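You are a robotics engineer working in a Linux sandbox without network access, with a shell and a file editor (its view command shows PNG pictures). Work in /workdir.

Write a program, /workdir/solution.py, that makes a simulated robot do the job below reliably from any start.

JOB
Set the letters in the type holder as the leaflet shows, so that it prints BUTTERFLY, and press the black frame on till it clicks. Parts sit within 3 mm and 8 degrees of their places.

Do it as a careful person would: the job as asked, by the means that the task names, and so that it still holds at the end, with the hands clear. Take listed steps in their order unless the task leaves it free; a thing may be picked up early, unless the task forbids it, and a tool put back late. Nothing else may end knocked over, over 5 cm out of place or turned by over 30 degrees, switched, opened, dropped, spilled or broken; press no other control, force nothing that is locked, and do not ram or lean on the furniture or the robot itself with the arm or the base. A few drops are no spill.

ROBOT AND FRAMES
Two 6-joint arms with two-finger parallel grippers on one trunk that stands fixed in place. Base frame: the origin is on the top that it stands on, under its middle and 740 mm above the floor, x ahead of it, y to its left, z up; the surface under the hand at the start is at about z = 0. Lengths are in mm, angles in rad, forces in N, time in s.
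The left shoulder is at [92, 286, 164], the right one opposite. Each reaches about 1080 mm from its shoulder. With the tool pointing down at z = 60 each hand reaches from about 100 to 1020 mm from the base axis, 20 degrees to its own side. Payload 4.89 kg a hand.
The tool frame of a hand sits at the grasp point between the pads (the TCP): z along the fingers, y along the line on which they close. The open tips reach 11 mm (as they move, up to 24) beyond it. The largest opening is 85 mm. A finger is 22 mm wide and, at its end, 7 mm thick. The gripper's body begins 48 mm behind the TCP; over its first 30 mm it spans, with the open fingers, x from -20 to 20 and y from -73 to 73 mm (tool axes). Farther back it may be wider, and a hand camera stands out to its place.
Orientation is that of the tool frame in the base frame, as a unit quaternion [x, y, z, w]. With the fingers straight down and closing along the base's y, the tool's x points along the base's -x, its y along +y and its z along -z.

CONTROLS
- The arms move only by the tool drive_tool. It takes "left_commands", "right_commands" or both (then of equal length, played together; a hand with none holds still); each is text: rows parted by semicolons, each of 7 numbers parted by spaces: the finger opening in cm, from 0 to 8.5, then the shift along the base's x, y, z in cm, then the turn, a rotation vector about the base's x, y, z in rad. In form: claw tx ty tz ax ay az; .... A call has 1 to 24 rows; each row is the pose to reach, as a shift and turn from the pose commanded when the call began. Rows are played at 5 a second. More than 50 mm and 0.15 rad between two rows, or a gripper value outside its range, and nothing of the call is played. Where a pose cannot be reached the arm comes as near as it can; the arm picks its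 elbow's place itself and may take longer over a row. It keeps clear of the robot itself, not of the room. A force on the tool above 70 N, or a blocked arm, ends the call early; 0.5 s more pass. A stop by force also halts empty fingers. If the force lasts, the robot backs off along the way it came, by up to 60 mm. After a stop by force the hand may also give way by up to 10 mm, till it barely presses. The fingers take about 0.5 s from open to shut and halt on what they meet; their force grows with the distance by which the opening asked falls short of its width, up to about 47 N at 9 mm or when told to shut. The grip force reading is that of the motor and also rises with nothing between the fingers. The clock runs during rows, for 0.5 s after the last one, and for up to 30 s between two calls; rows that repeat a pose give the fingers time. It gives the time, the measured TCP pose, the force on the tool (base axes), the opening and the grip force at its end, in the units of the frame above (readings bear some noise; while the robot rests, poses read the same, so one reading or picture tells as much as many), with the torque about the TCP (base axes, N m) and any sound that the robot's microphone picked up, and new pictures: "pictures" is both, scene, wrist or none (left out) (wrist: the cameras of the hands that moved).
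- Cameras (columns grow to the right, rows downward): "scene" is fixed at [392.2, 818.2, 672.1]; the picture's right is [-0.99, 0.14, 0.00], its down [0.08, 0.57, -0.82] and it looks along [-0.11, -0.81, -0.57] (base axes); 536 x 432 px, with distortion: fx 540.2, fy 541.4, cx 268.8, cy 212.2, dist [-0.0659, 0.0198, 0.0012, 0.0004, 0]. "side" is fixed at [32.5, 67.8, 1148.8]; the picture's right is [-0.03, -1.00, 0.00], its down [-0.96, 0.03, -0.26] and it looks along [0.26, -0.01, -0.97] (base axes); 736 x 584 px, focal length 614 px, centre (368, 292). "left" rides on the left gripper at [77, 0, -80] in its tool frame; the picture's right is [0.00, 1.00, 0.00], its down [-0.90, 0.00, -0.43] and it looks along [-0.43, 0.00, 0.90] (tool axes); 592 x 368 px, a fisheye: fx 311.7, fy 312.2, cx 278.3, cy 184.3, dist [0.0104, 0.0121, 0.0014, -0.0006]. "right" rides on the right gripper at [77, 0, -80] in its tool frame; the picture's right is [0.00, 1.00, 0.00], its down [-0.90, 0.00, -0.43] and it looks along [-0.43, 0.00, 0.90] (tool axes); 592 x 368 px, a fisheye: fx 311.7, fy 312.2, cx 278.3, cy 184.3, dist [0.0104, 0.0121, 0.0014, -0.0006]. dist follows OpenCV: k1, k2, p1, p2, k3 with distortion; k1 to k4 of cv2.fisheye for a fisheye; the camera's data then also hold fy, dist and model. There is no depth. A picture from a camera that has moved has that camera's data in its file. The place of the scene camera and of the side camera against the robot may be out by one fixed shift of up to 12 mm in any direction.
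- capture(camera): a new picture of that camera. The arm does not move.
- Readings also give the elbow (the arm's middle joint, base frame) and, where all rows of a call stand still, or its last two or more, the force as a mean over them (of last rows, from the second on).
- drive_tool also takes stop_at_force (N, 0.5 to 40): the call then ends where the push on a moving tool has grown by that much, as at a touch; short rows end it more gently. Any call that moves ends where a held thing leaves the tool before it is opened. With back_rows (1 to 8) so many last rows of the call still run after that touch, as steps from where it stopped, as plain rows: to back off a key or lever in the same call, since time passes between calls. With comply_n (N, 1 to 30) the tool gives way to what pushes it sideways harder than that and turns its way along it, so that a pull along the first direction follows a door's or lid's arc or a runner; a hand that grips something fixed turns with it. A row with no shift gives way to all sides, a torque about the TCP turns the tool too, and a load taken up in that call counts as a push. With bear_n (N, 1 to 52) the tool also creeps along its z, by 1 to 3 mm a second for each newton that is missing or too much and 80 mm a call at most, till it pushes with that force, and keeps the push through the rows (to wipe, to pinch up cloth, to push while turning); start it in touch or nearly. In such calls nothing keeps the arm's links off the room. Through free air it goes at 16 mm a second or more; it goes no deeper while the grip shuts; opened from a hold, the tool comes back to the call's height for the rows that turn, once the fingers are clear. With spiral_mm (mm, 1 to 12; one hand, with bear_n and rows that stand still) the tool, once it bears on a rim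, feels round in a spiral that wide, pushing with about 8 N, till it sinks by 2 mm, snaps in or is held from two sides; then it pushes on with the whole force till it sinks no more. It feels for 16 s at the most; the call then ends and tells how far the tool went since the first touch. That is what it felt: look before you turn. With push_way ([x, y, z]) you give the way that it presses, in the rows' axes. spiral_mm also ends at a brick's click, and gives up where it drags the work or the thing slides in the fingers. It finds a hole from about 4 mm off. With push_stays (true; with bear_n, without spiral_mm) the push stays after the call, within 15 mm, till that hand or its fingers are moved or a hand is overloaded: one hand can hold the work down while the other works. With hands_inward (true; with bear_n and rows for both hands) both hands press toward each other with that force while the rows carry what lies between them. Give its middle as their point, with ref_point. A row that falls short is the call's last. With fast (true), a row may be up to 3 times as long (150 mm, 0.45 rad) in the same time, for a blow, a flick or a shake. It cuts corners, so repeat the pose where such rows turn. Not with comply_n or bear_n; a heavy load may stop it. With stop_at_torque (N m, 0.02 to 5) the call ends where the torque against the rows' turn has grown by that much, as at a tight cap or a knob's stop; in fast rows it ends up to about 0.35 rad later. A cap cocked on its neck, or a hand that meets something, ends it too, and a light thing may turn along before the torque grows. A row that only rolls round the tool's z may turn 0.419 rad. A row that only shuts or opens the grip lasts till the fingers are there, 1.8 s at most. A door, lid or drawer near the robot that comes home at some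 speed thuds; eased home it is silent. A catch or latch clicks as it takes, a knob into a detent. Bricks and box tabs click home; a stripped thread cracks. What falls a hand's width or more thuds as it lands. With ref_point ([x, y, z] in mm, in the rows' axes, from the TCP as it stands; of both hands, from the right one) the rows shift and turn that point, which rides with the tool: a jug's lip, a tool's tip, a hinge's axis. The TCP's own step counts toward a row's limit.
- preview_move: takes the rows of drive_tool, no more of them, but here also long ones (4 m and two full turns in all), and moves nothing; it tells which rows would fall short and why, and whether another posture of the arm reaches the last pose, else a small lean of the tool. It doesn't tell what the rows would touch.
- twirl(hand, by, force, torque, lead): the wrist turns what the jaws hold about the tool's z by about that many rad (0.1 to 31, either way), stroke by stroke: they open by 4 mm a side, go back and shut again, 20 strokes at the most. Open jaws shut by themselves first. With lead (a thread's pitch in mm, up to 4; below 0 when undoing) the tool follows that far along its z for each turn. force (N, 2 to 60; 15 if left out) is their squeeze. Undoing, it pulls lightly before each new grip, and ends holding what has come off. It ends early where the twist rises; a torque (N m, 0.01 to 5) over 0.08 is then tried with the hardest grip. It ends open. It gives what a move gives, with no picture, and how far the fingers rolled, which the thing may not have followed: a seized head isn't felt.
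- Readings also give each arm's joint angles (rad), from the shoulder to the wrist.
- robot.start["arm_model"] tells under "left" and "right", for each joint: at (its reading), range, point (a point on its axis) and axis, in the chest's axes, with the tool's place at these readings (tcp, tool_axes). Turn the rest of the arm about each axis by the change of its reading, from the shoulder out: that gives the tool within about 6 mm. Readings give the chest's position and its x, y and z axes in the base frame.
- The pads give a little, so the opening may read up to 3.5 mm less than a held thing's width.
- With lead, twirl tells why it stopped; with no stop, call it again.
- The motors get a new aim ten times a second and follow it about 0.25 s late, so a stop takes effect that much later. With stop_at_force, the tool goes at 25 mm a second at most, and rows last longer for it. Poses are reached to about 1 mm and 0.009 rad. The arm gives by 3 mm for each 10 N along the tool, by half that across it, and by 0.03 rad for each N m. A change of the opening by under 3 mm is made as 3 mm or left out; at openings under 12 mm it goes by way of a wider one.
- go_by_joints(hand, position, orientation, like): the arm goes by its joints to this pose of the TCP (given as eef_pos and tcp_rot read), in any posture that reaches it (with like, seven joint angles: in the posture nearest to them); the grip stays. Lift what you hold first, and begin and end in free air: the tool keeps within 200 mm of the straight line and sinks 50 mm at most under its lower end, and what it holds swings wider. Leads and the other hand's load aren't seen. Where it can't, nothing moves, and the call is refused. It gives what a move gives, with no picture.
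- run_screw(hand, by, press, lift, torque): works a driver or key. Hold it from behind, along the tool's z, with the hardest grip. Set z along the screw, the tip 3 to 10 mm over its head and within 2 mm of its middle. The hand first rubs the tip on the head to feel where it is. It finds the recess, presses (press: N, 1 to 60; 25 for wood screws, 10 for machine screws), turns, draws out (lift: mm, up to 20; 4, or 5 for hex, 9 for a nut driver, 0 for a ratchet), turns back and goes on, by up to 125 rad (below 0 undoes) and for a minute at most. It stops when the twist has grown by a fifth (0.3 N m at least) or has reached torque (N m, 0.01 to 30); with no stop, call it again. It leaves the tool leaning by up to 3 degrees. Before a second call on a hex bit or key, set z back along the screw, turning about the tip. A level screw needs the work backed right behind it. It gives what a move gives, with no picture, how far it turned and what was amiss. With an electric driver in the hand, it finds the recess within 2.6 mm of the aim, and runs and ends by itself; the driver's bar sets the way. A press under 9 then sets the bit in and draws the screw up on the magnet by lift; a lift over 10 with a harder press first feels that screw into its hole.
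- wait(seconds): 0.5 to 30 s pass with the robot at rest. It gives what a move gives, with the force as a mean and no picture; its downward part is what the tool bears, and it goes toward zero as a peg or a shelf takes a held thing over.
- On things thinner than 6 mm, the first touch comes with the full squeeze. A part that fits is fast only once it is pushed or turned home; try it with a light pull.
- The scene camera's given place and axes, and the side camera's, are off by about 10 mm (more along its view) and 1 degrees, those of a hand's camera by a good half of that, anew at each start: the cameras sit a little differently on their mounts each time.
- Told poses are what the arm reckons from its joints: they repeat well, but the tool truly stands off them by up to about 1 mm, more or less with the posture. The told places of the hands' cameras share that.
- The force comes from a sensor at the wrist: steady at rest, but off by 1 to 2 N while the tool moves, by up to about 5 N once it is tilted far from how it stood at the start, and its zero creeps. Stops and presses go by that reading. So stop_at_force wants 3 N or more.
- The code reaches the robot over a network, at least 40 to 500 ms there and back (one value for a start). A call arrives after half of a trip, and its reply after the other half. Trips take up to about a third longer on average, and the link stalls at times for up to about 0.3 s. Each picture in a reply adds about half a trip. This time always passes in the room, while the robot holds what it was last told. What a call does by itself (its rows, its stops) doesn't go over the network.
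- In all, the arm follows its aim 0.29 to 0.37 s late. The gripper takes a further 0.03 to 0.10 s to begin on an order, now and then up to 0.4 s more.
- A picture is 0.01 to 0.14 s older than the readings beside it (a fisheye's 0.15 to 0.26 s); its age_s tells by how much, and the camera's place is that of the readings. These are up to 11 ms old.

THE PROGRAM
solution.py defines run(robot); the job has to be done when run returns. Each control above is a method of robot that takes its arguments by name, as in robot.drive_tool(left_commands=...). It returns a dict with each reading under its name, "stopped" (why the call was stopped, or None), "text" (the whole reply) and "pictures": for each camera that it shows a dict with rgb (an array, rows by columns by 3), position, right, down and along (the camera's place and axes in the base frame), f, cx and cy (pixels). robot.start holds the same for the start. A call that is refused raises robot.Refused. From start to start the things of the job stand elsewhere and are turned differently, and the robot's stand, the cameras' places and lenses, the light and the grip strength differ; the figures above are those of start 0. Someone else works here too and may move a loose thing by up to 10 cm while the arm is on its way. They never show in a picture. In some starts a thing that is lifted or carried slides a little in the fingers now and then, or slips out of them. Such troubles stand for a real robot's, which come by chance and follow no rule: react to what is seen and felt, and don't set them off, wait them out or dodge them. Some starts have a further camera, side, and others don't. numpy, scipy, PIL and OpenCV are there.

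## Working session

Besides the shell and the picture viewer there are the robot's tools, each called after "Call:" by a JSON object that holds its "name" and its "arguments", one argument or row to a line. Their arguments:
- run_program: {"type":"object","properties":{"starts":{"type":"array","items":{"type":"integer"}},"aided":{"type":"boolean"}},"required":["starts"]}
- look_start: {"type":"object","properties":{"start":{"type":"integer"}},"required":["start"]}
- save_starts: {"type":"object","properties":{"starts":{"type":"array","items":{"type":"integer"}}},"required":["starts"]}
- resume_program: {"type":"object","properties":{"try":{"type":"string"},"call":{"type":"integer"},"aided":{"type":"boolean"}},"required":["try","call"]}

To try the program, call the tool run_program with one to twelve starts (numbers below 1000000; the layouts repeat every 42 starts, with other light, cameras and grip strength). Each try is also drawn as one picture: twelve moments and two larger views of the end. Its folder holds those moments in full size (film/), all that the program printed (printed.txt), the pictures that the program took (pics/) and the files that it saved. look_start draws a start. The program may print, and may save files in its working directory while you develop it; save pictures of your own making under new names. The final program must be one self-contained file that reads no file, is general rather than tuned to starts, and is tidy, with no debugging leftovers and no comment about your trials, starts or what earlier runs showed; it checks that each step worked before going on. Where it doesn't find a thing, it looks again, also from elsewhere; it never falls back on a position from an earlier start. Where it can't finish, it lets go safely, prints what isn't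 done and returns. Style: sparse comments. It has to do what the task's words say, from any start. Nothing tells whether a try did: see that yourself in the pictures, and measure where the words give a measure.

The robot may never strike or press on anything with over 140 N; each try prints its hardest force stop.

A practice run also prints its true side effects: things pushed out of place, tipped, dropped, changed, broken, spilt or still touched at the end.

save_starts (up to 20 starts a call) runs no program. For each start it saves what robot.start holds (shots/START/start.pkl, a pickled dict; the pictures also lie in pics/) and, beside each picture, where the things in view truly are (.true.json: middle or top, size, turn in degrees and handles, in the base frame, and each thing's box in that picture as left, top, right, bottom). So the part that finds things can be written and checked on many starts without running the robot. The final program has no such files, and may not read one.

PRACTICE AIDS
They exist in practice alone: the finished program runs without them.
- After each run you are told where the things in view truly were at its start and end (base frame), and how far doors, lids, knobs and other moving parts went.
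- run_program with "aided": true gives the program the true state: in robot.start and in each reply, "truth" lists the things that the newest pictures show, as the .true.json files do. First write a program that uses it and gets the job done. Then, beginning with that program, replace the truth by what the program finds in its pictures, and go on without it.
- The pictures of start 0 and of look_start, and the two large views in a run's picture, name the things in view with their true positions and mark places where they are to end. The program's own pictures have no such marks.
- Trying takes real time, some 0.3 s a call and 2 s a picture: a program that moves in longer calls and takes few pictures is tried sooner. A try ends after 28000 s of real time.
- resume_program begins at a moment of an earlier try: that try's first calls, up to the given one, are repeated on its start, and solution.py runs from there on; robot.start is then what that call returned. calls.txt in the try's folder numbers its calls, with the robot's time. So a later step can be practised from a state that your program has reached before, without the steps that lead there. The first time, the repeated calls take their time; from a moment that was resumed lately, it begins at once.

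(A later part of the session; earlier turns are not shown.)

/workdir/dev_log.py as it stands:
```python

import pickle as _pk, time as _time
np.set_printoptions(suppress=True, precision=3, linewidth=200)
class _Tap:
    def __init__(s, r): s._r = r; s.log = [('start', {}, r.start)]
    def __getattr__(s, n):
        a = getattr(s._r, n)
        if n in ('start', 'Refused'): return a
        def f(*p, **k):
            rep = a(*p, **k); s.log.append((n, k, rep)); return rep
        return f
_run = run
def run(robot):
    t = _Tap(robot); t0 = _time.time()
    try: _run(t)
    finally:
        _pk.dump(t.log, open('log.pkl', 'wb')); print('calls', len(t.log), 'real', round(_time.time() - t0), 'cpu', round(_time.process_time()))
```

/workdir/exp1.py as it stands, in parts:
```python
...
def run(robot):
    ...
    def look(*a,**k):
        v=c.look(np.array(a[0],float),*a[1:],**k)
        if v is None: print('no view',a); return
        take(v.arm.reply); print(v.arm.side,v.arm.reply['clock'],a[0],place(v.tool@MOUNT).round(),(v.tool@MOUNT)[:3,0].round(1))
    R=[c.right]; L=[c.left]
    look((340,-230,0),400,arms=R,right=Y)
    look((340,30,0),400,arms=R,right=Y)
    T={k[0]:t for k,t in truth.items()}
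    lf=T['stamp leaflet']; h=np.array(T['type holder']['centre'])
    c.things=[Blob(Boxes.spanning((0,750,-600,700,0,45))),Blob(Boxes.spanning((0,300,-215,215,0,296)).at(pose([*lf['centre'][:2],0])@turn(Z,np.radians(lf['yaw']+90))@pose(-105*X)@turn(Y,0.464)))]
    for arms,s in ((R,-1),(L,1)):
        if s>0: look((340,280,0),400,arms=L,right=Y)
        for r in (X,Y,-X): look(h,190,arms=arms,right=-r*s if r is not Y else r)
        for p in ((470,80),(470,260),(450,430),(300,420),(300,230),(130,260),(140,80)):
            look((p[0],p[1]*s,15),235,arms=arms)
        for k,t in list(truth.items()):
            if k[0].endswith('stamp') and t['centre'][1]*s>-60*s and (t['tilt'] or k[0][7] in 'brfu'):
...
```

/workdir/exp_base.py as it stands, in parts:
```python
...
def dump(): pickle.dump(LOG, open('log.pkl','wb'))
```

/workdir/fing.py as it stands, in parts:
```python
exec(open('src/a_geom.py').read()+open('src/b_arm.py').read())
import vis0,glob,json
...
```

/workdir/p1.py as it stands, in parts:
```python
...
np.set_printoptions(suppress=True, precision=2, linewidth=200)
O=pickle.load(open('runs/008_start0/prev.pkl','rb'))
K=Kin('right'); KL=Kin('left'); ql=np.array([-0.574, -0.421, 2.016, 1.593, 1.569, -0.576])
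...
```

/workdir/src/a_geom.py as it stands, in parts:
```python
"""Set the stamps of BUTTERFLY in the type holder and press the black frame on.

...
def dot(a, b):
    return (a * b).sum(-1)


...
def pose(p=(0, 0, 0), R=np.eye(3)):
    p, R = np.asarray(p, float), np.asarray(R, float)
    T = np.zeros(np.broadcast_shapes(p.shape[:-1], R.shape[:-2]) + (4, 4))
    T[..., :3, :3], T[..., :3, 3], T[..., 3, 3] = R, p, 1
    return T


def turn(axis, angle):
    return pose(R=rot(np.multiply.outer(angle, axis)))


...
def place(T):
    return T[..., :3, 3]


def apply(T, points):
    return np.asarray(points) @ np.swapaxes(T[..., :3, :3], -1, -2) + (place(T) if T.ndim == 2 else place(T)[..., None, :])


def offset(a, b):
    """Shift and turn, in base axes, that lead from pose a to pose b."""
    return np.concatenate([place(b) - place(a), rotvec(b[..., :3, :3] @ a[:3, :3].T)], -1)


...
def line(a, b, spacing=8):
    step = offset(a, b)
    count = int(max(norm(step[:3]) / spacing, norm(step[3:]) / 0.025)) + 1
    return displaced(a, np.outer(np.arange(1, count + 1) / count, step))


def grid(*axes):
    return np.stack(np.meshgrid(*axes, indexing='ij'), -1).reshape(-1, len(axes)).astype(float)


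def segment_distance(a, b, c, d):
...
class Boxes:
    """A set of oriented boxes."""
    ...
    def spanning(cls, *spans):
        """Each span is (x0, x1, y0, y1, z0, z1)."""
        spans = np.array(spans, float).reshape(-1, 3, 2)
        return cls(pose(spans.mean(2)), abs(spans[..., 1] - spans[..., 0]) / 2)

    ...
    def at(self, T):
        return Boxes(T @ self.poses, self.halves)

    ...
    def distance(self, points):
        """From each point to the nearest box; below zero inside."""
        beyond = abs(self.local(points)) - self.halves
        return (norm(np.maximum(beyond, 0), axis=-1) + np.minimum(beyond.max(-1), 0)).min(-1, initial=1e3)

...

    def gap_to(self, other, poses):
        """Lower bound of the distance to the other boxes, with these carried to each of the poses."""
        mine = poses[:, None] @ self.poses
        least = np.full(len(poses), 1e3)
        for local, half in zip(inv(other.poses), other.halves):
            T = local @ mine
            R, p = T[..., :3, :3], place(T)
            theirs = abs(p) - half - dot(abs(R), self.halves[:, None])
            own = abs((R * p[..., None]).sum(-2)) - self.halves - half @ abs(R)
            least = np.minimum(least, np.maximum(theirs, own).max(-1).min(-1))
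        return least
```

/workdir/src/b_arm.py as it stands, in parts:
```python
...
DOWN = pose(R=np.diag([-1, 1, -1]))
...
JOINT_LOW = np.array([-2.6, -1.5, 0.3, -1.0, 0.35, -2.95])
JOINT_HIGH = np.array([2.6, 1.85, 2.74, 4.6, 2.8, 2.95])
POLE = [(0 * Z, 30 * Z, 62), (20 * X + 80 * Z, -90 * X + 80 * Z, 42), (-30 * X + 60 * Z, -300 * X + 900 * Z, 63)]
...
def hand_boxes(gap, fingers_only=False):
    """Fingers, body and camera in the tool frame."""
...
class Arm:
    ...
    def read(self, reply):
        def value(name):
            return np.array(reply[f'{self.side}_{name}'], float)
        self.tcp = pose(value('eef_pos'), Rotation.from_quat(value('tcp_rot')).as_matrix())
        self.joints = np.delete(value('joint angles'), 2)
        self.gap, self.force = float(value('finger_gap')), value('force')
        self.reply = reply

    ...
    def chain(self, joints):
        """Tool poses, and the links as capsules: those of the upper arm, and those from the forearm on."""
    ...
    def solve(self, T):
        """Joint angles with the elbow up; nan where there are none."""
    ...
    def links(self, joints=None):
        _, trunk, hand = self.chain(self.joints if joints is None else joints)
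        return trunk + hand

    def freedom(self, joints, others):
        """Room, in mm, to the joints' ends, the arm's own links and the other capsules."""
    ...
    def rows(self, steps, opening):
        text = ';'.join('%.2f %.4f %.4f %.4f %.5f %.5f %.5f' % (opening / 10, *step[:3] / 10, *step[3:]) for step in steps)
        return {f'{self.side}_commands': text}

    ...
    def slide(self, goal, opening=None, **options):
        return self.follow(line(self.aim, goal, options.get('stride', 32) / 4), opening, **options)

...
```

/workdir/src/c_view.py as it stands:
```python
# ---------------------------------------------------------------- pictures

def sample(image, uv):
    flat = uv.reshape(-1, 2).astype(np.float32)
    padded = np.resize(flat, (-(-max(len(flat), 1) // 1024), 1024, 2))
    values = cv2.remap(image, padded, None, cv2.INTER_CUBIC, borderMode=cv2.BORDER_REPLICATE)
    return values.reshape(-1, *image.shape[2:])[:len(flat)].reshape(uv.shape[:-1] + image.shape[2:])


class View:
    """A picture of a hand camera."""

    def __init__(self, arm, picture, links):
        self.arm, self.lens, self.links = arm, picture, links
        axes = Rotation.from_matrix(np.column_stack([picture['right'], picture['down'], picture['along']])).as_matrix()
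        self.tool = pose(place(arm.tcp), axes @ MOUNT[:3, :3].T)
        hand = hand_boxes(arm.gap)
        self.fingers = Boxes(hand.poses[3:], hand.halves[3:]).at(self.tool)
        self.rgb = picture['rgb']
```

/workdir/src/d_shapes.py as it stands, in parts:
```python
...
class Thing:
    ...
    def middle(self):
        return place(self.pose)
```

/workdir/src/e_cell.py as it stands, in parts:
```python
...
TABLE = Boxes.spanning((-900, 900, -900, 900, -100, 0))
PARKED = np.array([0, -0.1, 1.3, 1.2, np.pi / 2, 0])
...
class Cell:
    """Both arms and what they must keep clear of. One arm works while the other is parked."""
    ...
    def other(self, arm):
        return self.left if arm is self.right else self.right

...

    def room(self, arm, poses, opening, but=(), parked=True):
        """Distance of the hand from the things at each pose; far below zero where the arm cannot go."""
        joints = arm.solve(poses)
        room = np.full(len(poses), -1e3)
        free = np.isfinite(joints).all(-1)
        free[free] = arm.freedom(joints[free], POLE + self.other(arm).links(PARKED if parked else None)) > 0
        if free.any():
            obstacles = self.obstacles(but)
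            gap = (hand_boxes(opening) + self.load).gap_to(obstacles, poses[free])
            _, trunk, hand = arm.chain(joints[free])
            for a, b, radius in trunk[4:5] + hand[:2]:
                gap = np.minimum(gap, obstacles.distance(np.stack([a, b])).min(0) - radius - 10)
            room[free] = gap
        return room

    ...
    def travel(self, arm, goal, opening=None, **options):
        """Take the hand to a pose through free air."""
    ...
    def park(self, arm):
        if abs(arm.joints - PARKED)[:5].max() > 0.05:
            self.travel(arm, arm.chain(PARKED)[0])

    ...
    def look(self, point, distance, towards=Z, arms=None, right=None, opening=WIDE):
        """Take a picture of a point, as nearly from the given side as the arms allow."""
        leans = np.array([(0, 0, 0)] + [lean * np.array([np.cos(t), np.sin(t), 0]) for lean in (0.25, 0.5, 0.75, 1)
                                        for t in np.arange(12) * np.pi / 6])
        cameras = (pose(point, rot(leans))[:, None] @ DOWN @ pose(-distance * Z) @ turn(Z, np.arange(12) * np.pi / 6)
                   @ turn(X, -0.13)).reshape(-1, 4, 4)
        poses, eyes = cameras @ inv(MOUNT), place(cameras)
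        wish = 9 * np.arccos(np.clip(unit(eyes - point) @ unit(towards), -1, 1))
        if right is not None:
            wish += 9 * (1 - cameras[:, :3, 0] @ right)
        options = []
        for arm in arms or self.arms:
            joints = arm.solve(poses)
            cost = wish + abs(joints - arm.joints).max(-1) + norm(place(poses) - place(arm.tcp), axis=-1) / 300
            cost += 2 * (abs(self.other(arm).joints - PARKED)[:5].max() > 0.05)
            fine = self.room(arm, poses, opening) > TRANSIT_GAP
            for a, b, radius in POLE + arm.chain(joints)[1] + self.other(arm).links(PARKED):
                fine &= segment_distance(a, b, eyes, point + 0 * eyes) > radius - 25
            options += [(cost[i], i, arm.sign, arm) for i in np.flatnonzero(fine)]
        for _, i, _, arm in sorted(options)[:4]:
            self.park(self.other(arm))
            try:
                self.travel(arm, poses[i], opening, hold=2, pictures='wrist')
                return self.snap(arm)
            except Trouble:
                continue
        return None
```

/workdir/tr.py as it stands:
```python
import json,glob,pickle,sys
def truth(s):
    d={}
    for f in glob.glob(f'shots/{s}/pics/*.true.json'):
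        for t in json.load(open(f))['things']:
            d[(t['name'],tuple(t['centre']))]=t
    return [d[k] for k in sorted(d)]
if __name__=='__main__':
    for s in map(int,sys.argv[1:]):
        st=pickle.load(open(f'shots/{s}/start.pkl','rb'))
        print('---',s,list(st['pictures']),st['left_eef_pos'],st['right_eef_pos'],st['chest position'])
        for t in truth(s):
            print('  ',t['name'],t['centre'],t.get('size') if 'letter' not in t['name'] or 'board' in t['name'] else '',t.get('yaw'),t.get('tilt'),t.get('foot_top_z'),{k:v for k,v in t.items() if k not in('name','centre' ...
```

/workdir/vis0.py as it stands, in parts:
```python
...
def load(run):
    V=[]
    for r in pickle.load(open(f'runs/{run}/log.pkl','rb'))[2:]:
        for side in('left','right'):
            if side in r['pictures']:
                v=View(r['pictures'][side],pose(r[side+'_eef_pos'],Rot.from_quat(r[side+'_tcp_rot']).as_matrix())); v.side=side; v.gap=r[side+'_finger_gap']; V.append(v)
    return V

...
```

```bash
cd /workdir && python3 - <<'E'
s=open('src/a_geom.py').read()
i=s.index("    def gap_to(")
s=s[:i]+'''    def gap_to(self, other, poses, most=40):
        """Lower bound of the distance to the other boxes, with these carried to each of the poses."""
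        mine = poses[:, None] @ self.poses
        size = norm(self.halves, axis=1)
        least = np.full(mine.shape[:2], float(most))
        for local, half in zip(inv(other.poses), other.halves):
            near = (abs(apply(local, place(mine))) - half).max(-1) < size + most
            if near.any():
                T, halves = local @ mine[near], self.halves[near.nonzero()[1]]
                R, p = T[:, :3, :3], place(T)
                theirs = abs(p) - half - dot(abs(R), halves[:, None])
                own = abs((R * p[..., None]).sum(-2)) - halves - half @ abs(R)
                least[near] = np.minimum(least[near], np.maximum(theirs, own).max(-1))
        return least.min(-1, initial=most)


'''
open('src/a_geom.py','w').write(s)
E
cat > src/f_grasp.py <<'E'
# ---------------------------------------------------------------- ways to hold a stamp

# The hold for setting a stamp: from above, clear of the letter before it, the camera over the empty pockets.
SETTING_GRIP = pose([-3, 0, 21.5]) @ DOWN
APPROACH = 50
SPARE = 12


def stamp_grips():
    """Tool poses in the stamp's frame, with the width held, the area under each pad, and a number for each tool direction."""
    grips = []
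    foot = Boxes.spanning((-9, 9, -15, 15, -16, -6.5))
    for closing, width, across, depth, face in ((Y, 18, X, Z, grid(np.arange(-6.5, 7), np.arange(-6, 14))),
                                                (X, 14, Y, Z, grid(np.arange(-8.5, 9), np.arange(-6, 14))),
                                                (Z, 31, X, Y, grid(np.arange(-6, 7), np.arange(-8, 9)))):
        centres = grid(np.arange(-16, 17, 2), np.arange(-16, 25, 2)) @ [across, depth]
        for sign, pitch in itertools.product((1, -1), np.arange(36) * np.pi / 18):
            axes = pose(R=np.column_stack([np.cross(sign * closing, -depth), sign * closing, -depth]))
            poses = pose(centres) @ axes @ turn(Y, pitch) @ pose(-15 * Z)
            under = apply(inv(poses), face @ [across, depth])
            area = ((abs(under[..., 0]) < 11) & (abs(under[..., 2] - 6) < 18)).sum(1)
            fine = (area > 55) & ((hand_boxes(width, True).gap_to(foot, poses) > 1.5) | (width == 31))
            kind = len(grips)
            grips += [(T, width, a, kind) for T, a in zip(poses[fine], area[fine])]
    return [np.array(column) for column in zip(*grips)]


GRIPS, GRIP_WIDTHS, GRIP_AREAS, GRIP_KINDS = stamp_grips()


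def tilt(T):
    return np.arccos(np.clip(T[..., 2, 2], -1, 1))


def lean(tools):
    return np.pi - tilt(tools)


class Grasp:
    """How to take a stamp, and where to put it down if it cannot go straight to the holder."""

    def __init__(self, arm, grip, width, away, kind=-1, stand=None, stand_away=None):
        self.arm, self.grip, self.width, self.away = arm, grip, width, away
        self.kind, self.stand, self.stand_away = kind, stand, stand_away


class Planner:
    def __init__(self, cell):
        self.cell = cell

    def ways_in(self, arm, tools, opening, but):
        """For each tool pose, the shift to a free pose from which it is reached in a line; nan where there is none."""
        ways = np.full((len(tools), 3), np.nan)
        clear = self.cell.room(arm, tools, opening, but) > 1.5
        for away in APPROACH * Z + 0 * place(tools), -APPROACH * tools[:, :3, 2]:
            open_ = clear & np.isnan(ways[:, 0])
            for share, need in (1, 10), (0.6, 2), (0.3, 2):
                open_[open_] = self.cell.room(arm, pose(share * away[open_]) @ tools[open_], opening, but) > need
            open_[open_] = abs(arm.solve(pose(away[open_]) @ tools[open_]) - arm.solve(tools[open_])).max(-1) < 0.8
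            ways[open_] = away[open_]
        return ways

    def grips(self, stamp):
        """The best grip of each kind that the fingers have room for, with its cost."""
        tools = stamp.pose @ GRIPS
        obstacles = self.cell.obstacles([stamp])
        gap = np.full(len(tools), -1.)
        for width in set(GRIP_WIDTHS):
            some = (GRIP_WIDTHS == width) & (lean(tools) < 1.2)
            gap[some] = (hand_boxes(width + SPARE, True) + hand_boxes(width, True)).gap_to(obstacles, tools[some], 3)
        cost = (250 / np.minimum(GRIP_AREAS, 230) - 0.3 * gap + 0.5 * lean(tools) ** 2 + 0.3 * (GRIP_WIDTHS == 14)
                + 1.5 * (GRIP_WIDTHS == 31))
        order = np.flatnonzero(gap > 1.8)
        order = order[np.argsort(cost[order])]
        best = order[np.unique(GRIP_KINDS[order], return_index=True)[1]]
        return best, cost[best]

    def spots(self, stamp):
        """Level places with room around them, the handiest first."""
        points = grid(np.arange(150, 520, 20), np.arange(-400, 401, 20), [0])
        corners = self.cell.support(points[:, None] + grid([-32, 32], [-32, 32], [0]))
        points[:, 2] = corners.max(1)
        others = [thing for thing in self.cell.things if thing is not stamp and thing.shape is not BOARD]
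        room = sum((thing.boxes for thing in others), Boxes()).distance(points + 15 * Z)
        reach = np.min([norm((points - arm.shoulder)[:, :2], axis=1) for arm in self.cell.arms], 0)
        cost = (norm(points - stamp.middle, axis=1) / 400 - np.minimum(room, 90) / 40 - np.minimum(reach, 400) / 100
                - 0.4 * (points[:, 2] > 0))
        chosen = []
        for i in np.argsort(cost):
            if np.ptp(corners[i]) == 0 and room[i] > 40 and all(norm(points[i] - p) > 50 for p in chosen):
                chosen.append(points[i])
        return np.array(chosen[:10]).reshape(-1, 3)

    def stands(self, stamp, rests):
        """Poses to put the stamp down in, from which an arm can go on with it, with a cost for each arm."""
        spots = self.spots(stamp)
        stands, costs = [], []
        for rest, onward, width in rests:
            poses = (pose(spots)[:, None] @ turn(Z, np.arange(12) * np.pi / 6) @ rest).reshape(-1, 4, 4)
            able = np.array([np.isfinite(self.ways_in(arm, poses @ onward, width + SPARE + 8, [stamp])[:, 0])
                             & (abs(arm.solve(poses @ onward)[:, 5]) < 2.6) for arm in self.cell.arms])
            rank = np.repeat(np.arange(len(spots)), 12) * 0.1
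            stands.append(poses[able.any(0)])
            costs.append((rank + ~able)[:, able.any(0)])
        return np.concatenate(stands), dict(zip(self.cell.arms, np.hstack(costs)))

    def direct(self, stamp, arms):
        for arm in arms:
            away = self.ways_in(arm, (stamp.pose @ SETTING_GRIP)[None], 18 + SPARE, [stamp])[0]
            if (arm.side, -1) not in stamp.failed and np.isfinite(away[0]):
                return Grasp(arm, SETTING_GRIP, 18, away)
        return None

    def plan(self, stamp):
        """Straight to the holder if it can be; else stand it up at a free spot; else lay it down at one."""
        arms = sorted(self.cell.arms, key=lambda arm: arm.sign * stamp.middle[1] + 120 * self.cell.is_parked(arm))
        grasp = self.direct(stamp, arms) if tilt(stamp.pose) < 0.6 else None
        if grasp:
            return grasp
        best, cost = self.grips(stamp)
        options = []
        for rank, arm in enumerate(arms):
            for i, c in zip(best, cost):
                if (arm.side, GRIP_KINDS[i]) not in stamp.failed:
                    options.append((c + 0.4 * rank, i, rank))
        ways = {(rank, width): self.ways_in(arm, stamp.pose @ GRIPS[best], width + SPARE, [stamp])
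                for rank, arm in enumerate(arms) for width in set(GRIP_WIDTHS[best])}
        for rests in STANDING, LYING:
            stands, stand_cost = self.stands(stamp, rests)
            for _, i, rank in sorted(options):
                arm, width = arms[rank], GRIP_WIDTHS[i]
                away = ways[rank, width][list(best).index(i)]
                tools = stands @ GRIPS[i]
                some = np.flatnonzero(lean(tools) < 1.15)
                if np.isnan(away[0]) or not len(some):
                    continue
                outs = self.ways_in(arm, tools[some], width + SPARE, [stamp])
                swing = abs(arm.solve(tools[some]) - arm.solve(stamp.pose @ GRIPS[i])).max(-1)
                total = stand_cost[arm][some] + 0.3 * swing + 0 * outs[:, 0]
                if np.isfinite(total).any():
                    j = np.nanargmin(total)
                    return Grasp(arm, GRIPS[i], width, away, GRIP_KINDS[i], stands[some[j]], outs[j])
        return None


def raising(rest, width):
    """A resting pose of a lying stamp, with a grip that can stand it up."""
    tools = rest @ GRIPS
    fine = ((GRIP_WIDTHS == width) & (abs(lean(tools) - 1) < 0.11) & (lean(GRIPS) < 0.75) & (tools[:, 2, 0] > 0)
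            & (hand_boxes(width, True).gap_to(TABLE, tools) > 2))
    return rest, GRIPS[np.argmax(GRIP_AREAS * fine)], width


UPRIGHT = pose(HALF_HEIGHT * Z)
UPSIDE_DOWN = UPRIGHT @ turn(X, np.pi)
ON_BROAD_SIDE = [pose(7 * Z) @ turn(Y, sign * np.pi / 2) for sign in (1, -1)]
ON_NARROW_SIDE = [pose(10.9 * Z) @ turn(X, sign * 1.72) for sign in (1, -1)]
STANDING = [(UPRIGHT, SETTING_GRIP, 18)]
LYING = [raising(rest, 18) for rest in ON_BROAD_SIDE] + [raising(rest, 14) for rest in ON_NARROW_SIDE]


E
python3 - <<'E'
s=open('/workdir/src/e_cell.py').read()
s=s.replace("""    def room(self""","""    def support(self, points):
        \"\"\"Height of the table or the board under each point.\"\"\"
        boards = sum((thing.boxes for thing in self.things if thing.shape is BOARD), Boxes())
        return BOARD_TOP * (boards.distance(points * [1, 1, 0] + Z) < 0)

    def is_parked(self, arm):
        return abs(arm.joints - PARKED)[:5].max() < 0.05

    def room(self""")
s=s.replace("if abs(arm.joints - PARKED)[:5].max() > 0.05:","if not self.is_parked(arm):").replace("2 * (abs(self.other(arm).joints - PARKED)[:5].max() > 0.05)","2 * (not self.is_parked(self.other(arm)))")
open('/workdir/src/e_cell.py','w').write(s)
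E
cat > t_plan.py <<'E'
import time,pickle,sys; t0=time.time()
exec(''.join(open(f'src/{f}.py').read() for f in 'a_geom b_arm c_view d_shapes e_cell f_grasp'.split()))
from tr import truth
print(len(GRIPS),time.time()-t0)
np.set_printoptions(suppress=True, precision=1, linewidth=200)
class R: pass
def yaw(t): return turn(Z,np.radians(t['yaw']))
def build(s):
    r=R(); r.start=pickle.load(open(f'shots/{s}/start.pkl','rb')); c=Cell(r)
    T=truth(s)+(truth(s+42) if s<4 else []); D={t['name']:t for t in T}; S={}
    def flat(t,z=0): return pose([*t['centre'][:2],z])@yaw(t)
    fr=D['clamp frame']; 
    h=np.array(D['type holder']['centre']) if 'type holder' in D else np.array([round((fr['centre'][0]-130-17)/50)*50+17,round((fr['centre'][1]+265-3)/50)*50+3,0])
    c.things+=[Thing(HOLDER,pose(h*[1,1,0])@turn(Z,-np.pi/2)),Thing(FRAME,flat(fr,17)),Thing(BOARD,flat(fr)@pose(-80*Y)@turn(Z,np.pi/2))]
    c.things.append(Thing(BOARD,flat(D['letter board'])@turn(Z,np.pi/2) if 'letter board' in D else pose(h*[1,1,0]+[40,255,0])))
    c.things.append(Thing(LEAFLET,(flat(D['stamp leaflet'])@turn(Z,np.pi/2) if 'stamp leaflet' in D else pose(h*[1,1,0]+[310,0,0]))@pose(-96*X)))
    c.things+=[Thing(TABLE_END,pose(h*[1,0,0]+425*X)),Thing(TABLE_END,pose(h*[0,1,0]-665*Y)@turn(Z,-np.pi/2))]
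    for t in T:
        if t['name'].startswith('letter') and t['name'].endswith('stamp'): S[t['name'],tuple(t['centre'])]=t
    stamps=[]
    for t in S.values():
        P=pose(t['centre'])@yaw(t); P[2,3]+=0.5*(t['tilt']==0)
        if t['tilt']==0: alts=[P]
        elif t['tilt']==90: alts=[P@turn(Y,a) for a in (np.pi/2,-np.pi/2)]
        elif t['tilt']==99: alts=[P@turn(X,a) for a in (1.72,-1.72)]
        else: alts=[P@turn(X,a*np.radians(t['tilt'])) for a in (1,-1)]
        st=Thing(STAMP,alts[0]); st.alts=alts; st.name=t['name'][7]; st.failed=set(); st.t=t; stamps.append(st)
    c.things+=stamps
    for a in c.arms: a.joints=PARKED.copy()
    return c,stamps
if __name__=='__main__':
  for s in map(int,sys.argv[1:]) if sys.argv[1:] else range(42):
    c,stamps=build(s); P=Planner(c); out=[]; t0=time.time()
    for st in sorted([x for x in stamps if x.name not in 'apv'],key=lambda x:'buterfly'.index(x.name)):
        for T in st.alts:
            st.pose=T; g=P.plan(st)
            tag=f"{st.name}({st.middle[0]:.0f},{st.middle[1]:.0f} T{st.t['tilt']})"
            if g is None: out.append(tag+':NONE')
            elif g.stand is not None: out.append(tag+f":{g.arm.side[0]}{g.width}/{np.degrees(lean(st.pose@g.grip)):.0f}>{np.degrees(lean(g.stand@g.grip)):.0f}{'LIE' if tilt(g.stand)>1 else ''}")
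            elif g.arm.sign*st.middle[1]>0: out.append(tag+':other')
        c.things.remove(st)
    print(s,f'{time.time()-t0:.1f}s',' '.join(out))
E
time python3 t_plan.py
```

```text
22818 1.306396484375
0 3.0s u(222,-466 T0):other t(207,110 T90):l18/50>40 t(207,110 T90):l18/50>40 r(209,61 T90):l18/50>40 r(209,61 T90):l18/40>50 f(174,-232 T0):r14/10>10 y(498,44 T0):l18/0>0
1 3.8s b(308,444 T23):l14/13>10 u(93,-207 T0):r18/20>20 t(84,221 T0):l18/20>20 f(143,-82 T99):r14/39>60 f(143,-82 T99):r14/9>9LIE l(206,301 T0):l14/20>20
2 2.3s u(82,-280 T0):r18/30>30 t(227,409 T90):r18/0>0LIE t(227,409 T90):l18/50>40
3 5.6s u(188,-373 T0):r18/40>40 t(256,20 T90):l18/40>50 t(256,20 T90):l18/0>0LIE t(476,-225 T90):r18/20>20LIE t(476,-225 T90):r18/0>0LIE e(480,11 T90):l18/60>30 e(480,11 T90):l18/60>30 f(243,-306 T0):other
4 3.2s u(148,-242 T0):r18/20>20 t(235,316 T0):other e(254,390 T0):other r(154,223 T90):NONE r(154,223 T90):l18/60>30 l(138,183 T90):r18/50>40 l(138,183 T90):l18/30>60
5 2.5s t(211,220 T90):l18/40>50 t(211,220 T90):l31/10>10LIE f(194,-219 T0):r18/10>10
6 2.4s u(162,-354 T0):NONE t(199,255 T0):other t(281,-385 T0):other r(238,258 T0):l18/10>10 f(205,-260 T0):r18/20>20
7 5.9s b(228,353 T0):l14/20>20 u(56,-225 T0):r18/30>30 t(182,265 T0):l18/20>20 r(94,283 T99):l31/31>31LIE r(94,283 T99):l31/31>31LIE f(79,-113 T0):other l(174,334 T0):l18/30>30 y(437,297 T99):l14/9>9LIE y(437,297 T99):r14/39>60
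8 1.0s u(233,-393 T0):other r(182,315 T0):l18/20>20 l(230,313 T0):other
9 4.3s u(269,-463 T0):r18/10>10 t(507,-416 T90):r18/30>60 t(507,-416 T90):l18/50>40 f(161,-304 T0):r18/30>30 l(208,92 T90):r18/0>0LIE l(208,92 T90):l18/0>0LIE
10 9.1s u(276,-320 T0):other t(218,358 T90):r18/0>0LIE t(218,358 T90):r18/0>0LIE t(504,-134 T90):r18/0>0LIE t(504,-134 T90):r18/0>0LIE e(391,314 T0):l14/0>0 f(205,-205 T90):r18/10>10LIE f(205,-205 T90):r31/10>10LIE l(94,198 T0):l18/20>20 y(339,138 T90):l18/0>0LIE y(339,138 T90):l18/0>0LIE
11 3.2s u(143,-344 T0):NONE r(200,353 T90):l18/40>40LIE r(200,353 T90):l18/50>40 l(228,281 T0):other y(456,263 T23):l14/3>20
12 2.2s u(251,-364 T0):other e(352,323 T99):l14/39>60 e(352,323 T99):l14/9>9LIE
13 2.4s u(249,-280 T0):other e(462,374 T19):l18/21>10 r(259,282 T0):other f(213,-192 T24):r14/4>20 f(213,-192 T24):r14/6>30 l(265,348 T0):other
14 1.5s b(376,316 T0):other u(186,-348 T0):l18/10>10 r(235,283 T0):l18/10>10
15 0.4s u(283,-388 T0):other
16 0.4s u(276,-362 T0):other l(244,53 T0):other
17 3.9s u(179,-345 T0):r14/30>30 t(358,-198 T99):l14/39>60 t(358,-198 T99):r31/9>9LIE y(354,305 T99):l14/39>60 y(354,305 T99):l14/39>60
18 3.5s u(158,-235 T0):r18/20>20 t(242,442 T0):other t(324,-159 T0):other e(511,273 T90):l18/30>30LIE e(511,273 T90):l18/0>0LIE r(173,217 T0):l18/10>10 l(259,388 T0):other
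19 6.2s u(212,-337 T17):r14/23>40 e(511,303 T90):l18/60>30 e(511,303 T90):l31/0>0LIE f(209,-299 T90):l18/0>0LIE f(209,-299 T90):l18/0>0LIE y(514,78 T90):NONE y(514,78 T90):NONE
20 1.0s u(254,-455 T0):other f(193,-296 T0):r14/20>20
21 4.0s b(513,46 T90):NONE b(513,46 T90):l18/50>40 u(144,-351 T0):NONE e(441,287 T0):l14/0>0 r(177,76 T0):other f(149,-304 T0):r18/40>40
22 3.5s u(268,-448 T0):other t(453,-220 T99):r14/1>1LIE t(453,-220 T99):r14/49>50 f(216,-297 T0):other y(446,294 T90):l18/60>30 y(446,294 T90):l18/0>0LIE
23 5.9s u(123,-272 T90):NONE u(123,-272 T90):NONE t(158,253 T0):l14/10>10 t(250,-348 T0):other e(284,112 T90):l18/0>0LIE e(284,112 T90):l31/0>0LIE f(140,-217 T0):r18/10>10 l(61,229 T0):l18/30>30
24 3.7s u(279,-434 T0):other t(328,-209 T90):r31/0>0LIE t(328,-209 T90):r18/50>40 r(286,21 T22):l14/2>20 r(286,21 T22):l18/24>10 f(116,-277 T0):r18/40>40
25 2.0s u(228,-476 T0):r18/20>20 f(197,-228 T0):other l(178,38 T90):l18/50>40 l(178,38 T90):l18/60>30
26 2.8s u(179,-447 T0):NONE t(307,-365 T0):other y(529,268 T99):l14/9>9LIE y(529,268 T99):l14/39>60
27 3.0s u(215,-335 T0):r14/20>20 t(327,-199 T90):r31/0>0LIE t(327,-199 T90):r18/10>10LIE f(233,-301 T0):other
28 3.9s b(473,201 T0):l18/10>10 u(237,-338 T0):other t(242,330 T0):other e(475,400 T90):l18/60>30 e(475,400 T90):l18/60>30 r(242,251 T0):other y(322,113 T90):l31/0>0LIE y(322,113 T90):l31/0>0LIE
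29 0.4s l(145,136 T0):other
30 1.5s u(287,-370 T0):other t(256,338 T0):other e(428,418 T90):l18/60>30 e(428,418 T90):l18/50>40 l(262,386 T0):other
31 3.9s u(18,-278 T0):r18/30>30 t(219,380 T99):l14/49>50 t(219,380 T99):r14/1>1LIE t(282,-302 T0):other f(161,-280 T90):l18/30>30LIE f(161,-280 T90):l18/50>40
32 2.9s b(257,398 T0):other u(84,-308 T0):NONE t(202,316 T0):l14/20>20 t(451,-243 T0):r18/10>10 e(410,183 T0):other l(224,364 T0):l18/20>20
33 3.6s u(138,-304 T0):r14/30>30 t(179,222 T99):l14/49>50 t(179,222 T99):l14/11>11LIE r(287,386 T0):l18/10>10 f(71,-154 T0):r18/10>10 l(242,321 T0):other y(343,170 T0):other
34 2.9s u(171,-390 T0):NONE t(440,-301 T20):r14/0>20 t(440,-301 T20):r14/0>20 r(224,299 T0):other f(180,-235 T0):r18/20>20
35 5.9s b(313,-8 T99):r31/9>9LIE b(313,-8 T99):r31/9>9LIE u(219,-396 T0):r14/20>20 f(152,-220 T90):r18/40>50 f(152,-220 T90):l18/60>30 l(198,230 T0):l18/20>20 y(456,157 T90):l18/50>40 y(456,157 T90):l31/0>0LIE
36 2.5s u(216,-354 T0):r18/20>20 t(305,-410 T0):other l(268,315 T90):l18/10>10LIE l(268,315 T90):l18/50>40
37 2.9s u(182,-290 T0):r18/20>20 f(172,-190 T90):r18/10>10LIE f(172,-190 T90):r18/60>30 l(187,326 T0):l14/20>20
38 2.1s b(407,159 T0):other u(75,-274 T0):r14/30>30 t(189,334 T0):r18/10>10 e(421,-39 T0):r18/10>10 f(220,-174 T0):other
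39 2.0s u(223,-357 T0):other f(243,-274 T0):other l(238,247 T0):other y(415,14 T90):l31/0>0LIE y(415,14 T90):l18/50>40
40 5.7s b(463,221 T90):l18/0>0LIE b(463,221 T90):l18/30>30LIE u(37,-309 T0):NONE t(283,-356 T0):other r(183,213 T0):other f(117,-213 T0):r18/10>10 l(148,92 T90):l18/60>30 l(148,92 T90):l18/0>0LIE y(378,236 T0):other
41 0.9s u(216,-382 T0):r18/20>20
real	2m15.521s
user	2m14.810s
sys	0m0.266s
```

```bash
cd /workdir && cat > exp3.py <<'E'
import re
class Blob:
    def __init__(s,b): s.boxes=b; s.shape=None
def run(robot):
    c=Cell(robot); out=[]
    c.things=[Blob(Boxes.spanning((0,750,-600,700,0,70))),Blob(Boxes.spanning((0,300,-450,450,0,296)).at(pose(490*X)@turn(Y,0.464))),Blob(Boxes.spanning((-900,900,-900,-750,0,900)))]
    for a in c.arms:
        a.slide(pose(max(0,350-place(a.tcp)[2])*Z)@a.aim)
    rng=np.random.default_rng(0)
    def probe(arm,n):
        o=c.other(arm); done=0
        for _ in range(4000):
            az=rng.uniform(-0.3,1.9); d=np.array([np.cos(az),np.sin(az),0]); la=az+rng.uniform(-1,1); ld=np.array([-np.sin(la),np.cos(la),0])
            Rr=turn(ld,rng.uniform(0.2,1.1))@DOWN@turn(Z,rng.uniform(-3,3))
            path=pose(c.right.shoulder*[1,1,0]+np.outer(np.arange(250,69,-10),d)+rng.uniform(25,45)*Z)@Rr
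            q=arm.solve(path)
            if not np.isfinite(q[:14]).all(): continue
            if arm.freedom(q[:3],POLE+o.links()).min()<5: continue
            if (np.minimum(q-JOINT_LOW,JOINT_HIGH-q)[:15].min()<0) or abs(q[0,5]-arm.joints[5])>2.2: continue
            lead=line(arm.aim,pose(100*Z)@path[0]); lead=lead[[len(lead)//2,-1]]
            if arm.freedom(arm.solve(lead),POLE+o.links()).min()<5: continue
            P=np.concatenate([lead,path]); t=robot.preview_move(**arm.rows(offset(arm.aim,P),30))['text']
            out.append((arm.side,o.joints.copy(),P,t)); done+=1
            if done==n: break
    c.travel(c.left,c.left.chain(PARKED)[0])
    c.travel(c.right,pose([330,-200,200])@DOWN,30); probe(c.right,120)
    c.travel(c.right,c.right.chain(np.array([1.4,-0.05,0.45,0.4,np.pi/2,0]))[0]); print(c.right.joints)
    c.travel(c.left,pose([280,-150,200])@turn(Z,-0.8)@DOWN,30); print(c.left.joints); probe(c.left,150)
    _pk.dump(out,open('prev.pkl','wb'))
E
cat src/a_geom.py src/b_arm.py src/c_view.py src/d_shapes.py src/e_cell.py exp3.py dev_log.py > solution.py; python3 -c "import solution"
```

```text
(no output)
```

Call:
{"name": "run_program", "arguments": {
  "starts": [0],
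  "aided": true
}}

```text
start 0: the program ran to its end; ended at 93 s after 276 calls; force stops 0; side effects: none; picture: runs/012_start0/film.png
truly, at the start (base frame, mm): letter b stamp middle [331.0, 268.0, 23.0], turned -110.0 degrees; letter u stamp middle [222.0, -466.0, 15.0], turned -95.0 degrees; letter t stamp middle [207.0, 110.0, 7.0], turned -178.0 degrees; letter t stamp middle [325.0, -237.0, 23.0], turned -92.0 degrees; letter e stamp middle [323.0, 144.0, 23.0], turned -92.0 degrees; letter r stamp middle [209.0, 61.0, 7.0], turned 6.0 degrees; letter f stamp middle [174.0, -232.0, 15.0], turned -49.0 degrees; letter l stamp middle [119.0, 35.0, 15.0], turned -146.0 degrees; letter y stamp middle [498.0, 44.0, 15.0], turned -158.0 degrees; clamp frame middle [458.0, -330.0, 21.0], turned -88.0 degrees; stamp leaflet middle [629.0, -109.0, 133.0], turned -90.0 degrees; letter v stamp middle [361.0, -273.0, 23.0], turned -83.0 degrees; floral fabric middle [387.0, 430.0, 24.0], its own corners [[320.0, 520.0, 5.0], [261.0, 424.0, 0.0], [400.0, 341.0, 26.0], [510.0, 343.0, 1.0]], 23% lying open; type holder middle [317.0, -97.0, 16.0], turned -90.0 degrees; type board middle [378.0, -333.0, 9.0], turned -88.0 degrees; letter a stamp middle [357.0, 228.0, 23.0], turned -90.0 degrees
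truly, at the end (base frame, mm): letter b stamp middle [331.0, 268.0, 23.0], turned -110.0 degrees; letter u stamp middle [222.0, -466.0, 15.0], turned -95.0 degrees; letter t stamp middle [207.0, 110.0, 7.0], turned -178.0 degrees; letter t stamp middle [325.0, -237.0, 23.0], turned -92.0 degrees; letter e stamp middle [323.0, 144.0, 23.0], turned -92.0 degrees; letter r stamp middle [209.0, 61.0, 7.0], turned 6.0 degrees; letter f stamp middle [174.0, -232.0, 15.0], turned -49.0 degrees; letter l stamp middle [119.0, 35.0, 15.0], turned -146.0 degrees; letter y stamp middle [498.0, 44.0, 15.0], turned -158.0 degrees; clamp frame middle [458.0, -330.0, 21.0], turned -88.0 degrees; type holder middle [317.0, -97.0, 16.0], turned -90.0 degrees; letter v stamp middle [361.0, -273.0, 23.0], turned -83.0 degrees; type board middle [378.0, -333.0, 9.0], turned -88.0 degrees; letter p stamp middle [357.0, 88.0, 23.0], turned -83.0 degrees; stamp leaflet middle [629.0, -109.0, 133.0], turned -90.0 degrees; letter board middle [357.0, 158.0, 4.0], turned -90.0 degrees
[ 1.403 -0.052  0.456  0.403  1.574  0.003]
[0.979 0.3   1.604 1.902 1.567 0.182]
calls 277 real 112 cpu 6
```

```bash
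cd /workdir && cat > p3.py <<'E'
exec(''.join(open(f'src/{f}.py').read() for f in 'a_geom b_arm'.split()))
import pickle,re,collections
np.set_printoptions(suppress=True, precision=1, linewidth=200)
class R: start=pickle.load(open('shots/0/start.pkl','rb'))
A={s:Arm(R,s) for s in('left','right')}
TN='foot shoulder house upper elbow fore'.split(); HN='w1 w2 w3 palm cam fing'.split()
def pairs(arm,oq,T):
    q=arm.solve(T); _,tr,h=arm.chain(q); o=A['left' if arm.side=='right' else 'right']; d={}
    src=tr if arm.side=='right' else o.chain(oq)[1]
    for n,(a,b,r) in zip(TN[:4],src):
        for m,(c,e,s) in list(zip(HN,h))[1:]: d[n+'-'+m]=float(segment_distance(a,b,c,e)-r-s)
    for n,(a,b,r) in zip(('pf','plate','pole'),POLE):
        for m,(c,e,s) in zip(HN+TN[3:],h+tr[3:]): d[n+'-'+m]=float(segment_distance(a,b,c,e)-r-s)
    k=min(d,key=d.get); return k,d[k],d
S=collections.defaultdict(list)
for side,oq,P,t in pickle.load(open('runs/012_start0/prev.pkl','rb')):
    m=re.search(r'\(row (\d+): ([^;]*); short by ([\d.]+) mm and ([\d.]+)',t)
    if not m: S[side,'ok'].append(0); continue
    row=int(m[1])-1
    if row<3: S[side,'early '+m[2]].append(row); continue
    T=P[row].copy(); T[:3,3]+=(P[row-1]-P[row])[:3,3]/10*min(10,float(m[3]))
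    k,d,_=pairs(A[side],oq,T); S[side,m[2][-22:],k].append(d)
    if k=='foot-fing': S[side,'radius'].append(norm((place(T@pose(15*Z))-A['right'].shoulder)[:2]))
for k in sorted(S): print(k,len(S[k]),np.percentile(S[k],[0,10,50,90,100]))
E
python3 p3.py
```

```text
('left', " meet the robot's body", 'foot-fing') 107 [-27.1 -19.4  -6.5   0.6   7.3]
('left', " meet the robot's body", 'house-cam') 2 [-5.3 -5.2 -4.6 -4.  -3.9]
('left', " meet the robot's body", 'shoulder-cam') 1 [-10.1 -10.1 -10.1 -10.1 -10.1]
('left', " meet the robot's body", 'shoulder-palm') 12 [-11.7  -7.6  -1.6   2.9   3.3]
('left', 'radius') 116 [ 98.9 107.1 118.4 126.2 135.5]
('left', 'uld meet the other arm', 'foot-fing') 9 [-22.7 -20.9 -13.5 -11.9 -11.6]
('left', 'uld meet the other arm', 'house-cam') 1 [-21.3 -21.3 -21.3 -21.3 -21.3]
('left', 'uld meet the other arm', 'shoulder-cam') 18 [-22.8 -21.2 -16.4 -10.8  -4.5]
('right', " meet the robot's body", 'foot-fing') 100 [-27.6 -16.6  -6.3   0.5   3.8]
('right', " meet the robot's body", 'house-cam') 10 [-21.9 -21.4  -7.5  -4.5  -3.8]
('right', " meet the robot's body", 'house-palm') 9 [-9.1 -7.5 -5.3 -1.  -1. ]
('right', 'early joint 6 at its end (1 is at the shoulder)') 1 [1. 1. 1. 1. 1.]
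('right', 'radius') 100 [ 98.3 108.6 118.5 126.4 129.2]
```

```bash
cd /workdir && cat >> p3.py <<'E'
from scipy.optimize import least_squares
TT=[]
for side,oq,P,t in pickle.load(open('runs/012_start0/prev.pkl','rb')):
    m=re.search(r'\(row (\d+): ([^;]*); short by ([\d.]+) mm and ([\d.]+)',t)
    if not m or int(m[1])<4: continue
    row=int(m[1])-1
    T=P[row].copy(); T[:3,3]+=(P[row-1]-P[row])[:3,3]/10*min(10,float(m[3]))
    if pairs(A[side],oq,T)[0]=='foot-fing' and 'body' in m[2]: TT.append(T)
TT=np.array(TT); b=A['right'].shoulder*[1,1,0]
def f(x):
    P=apply(TT,np.array([[sx*x[0],sy*x[1],z] for sx in(-1,1) for sy in (-1,1) for z in (x[2],)]+[[0,sy*x[5],x[6]] for sy in(-1,1)]))
    r=norm((P-b)[...,:2],axis=-1)+x[4]*P[...,2]
    return r.min(1)-x[3]
r=least_squares(f,[5,20,15,105,0,40,-30],loss='soft_l1'); print(r.x.round(2).tolist(),np.percentile(r.fun,[0,5,25,50,75,95,100]))
E
python3 p3.py | tail -1
```

```text
[5.02, 19.5, 9.95, 97.03, -0.35, 27.21, -21.66] [-12.3  -9.3  -4.2   0.1   2.9   5.8   9.3]
```

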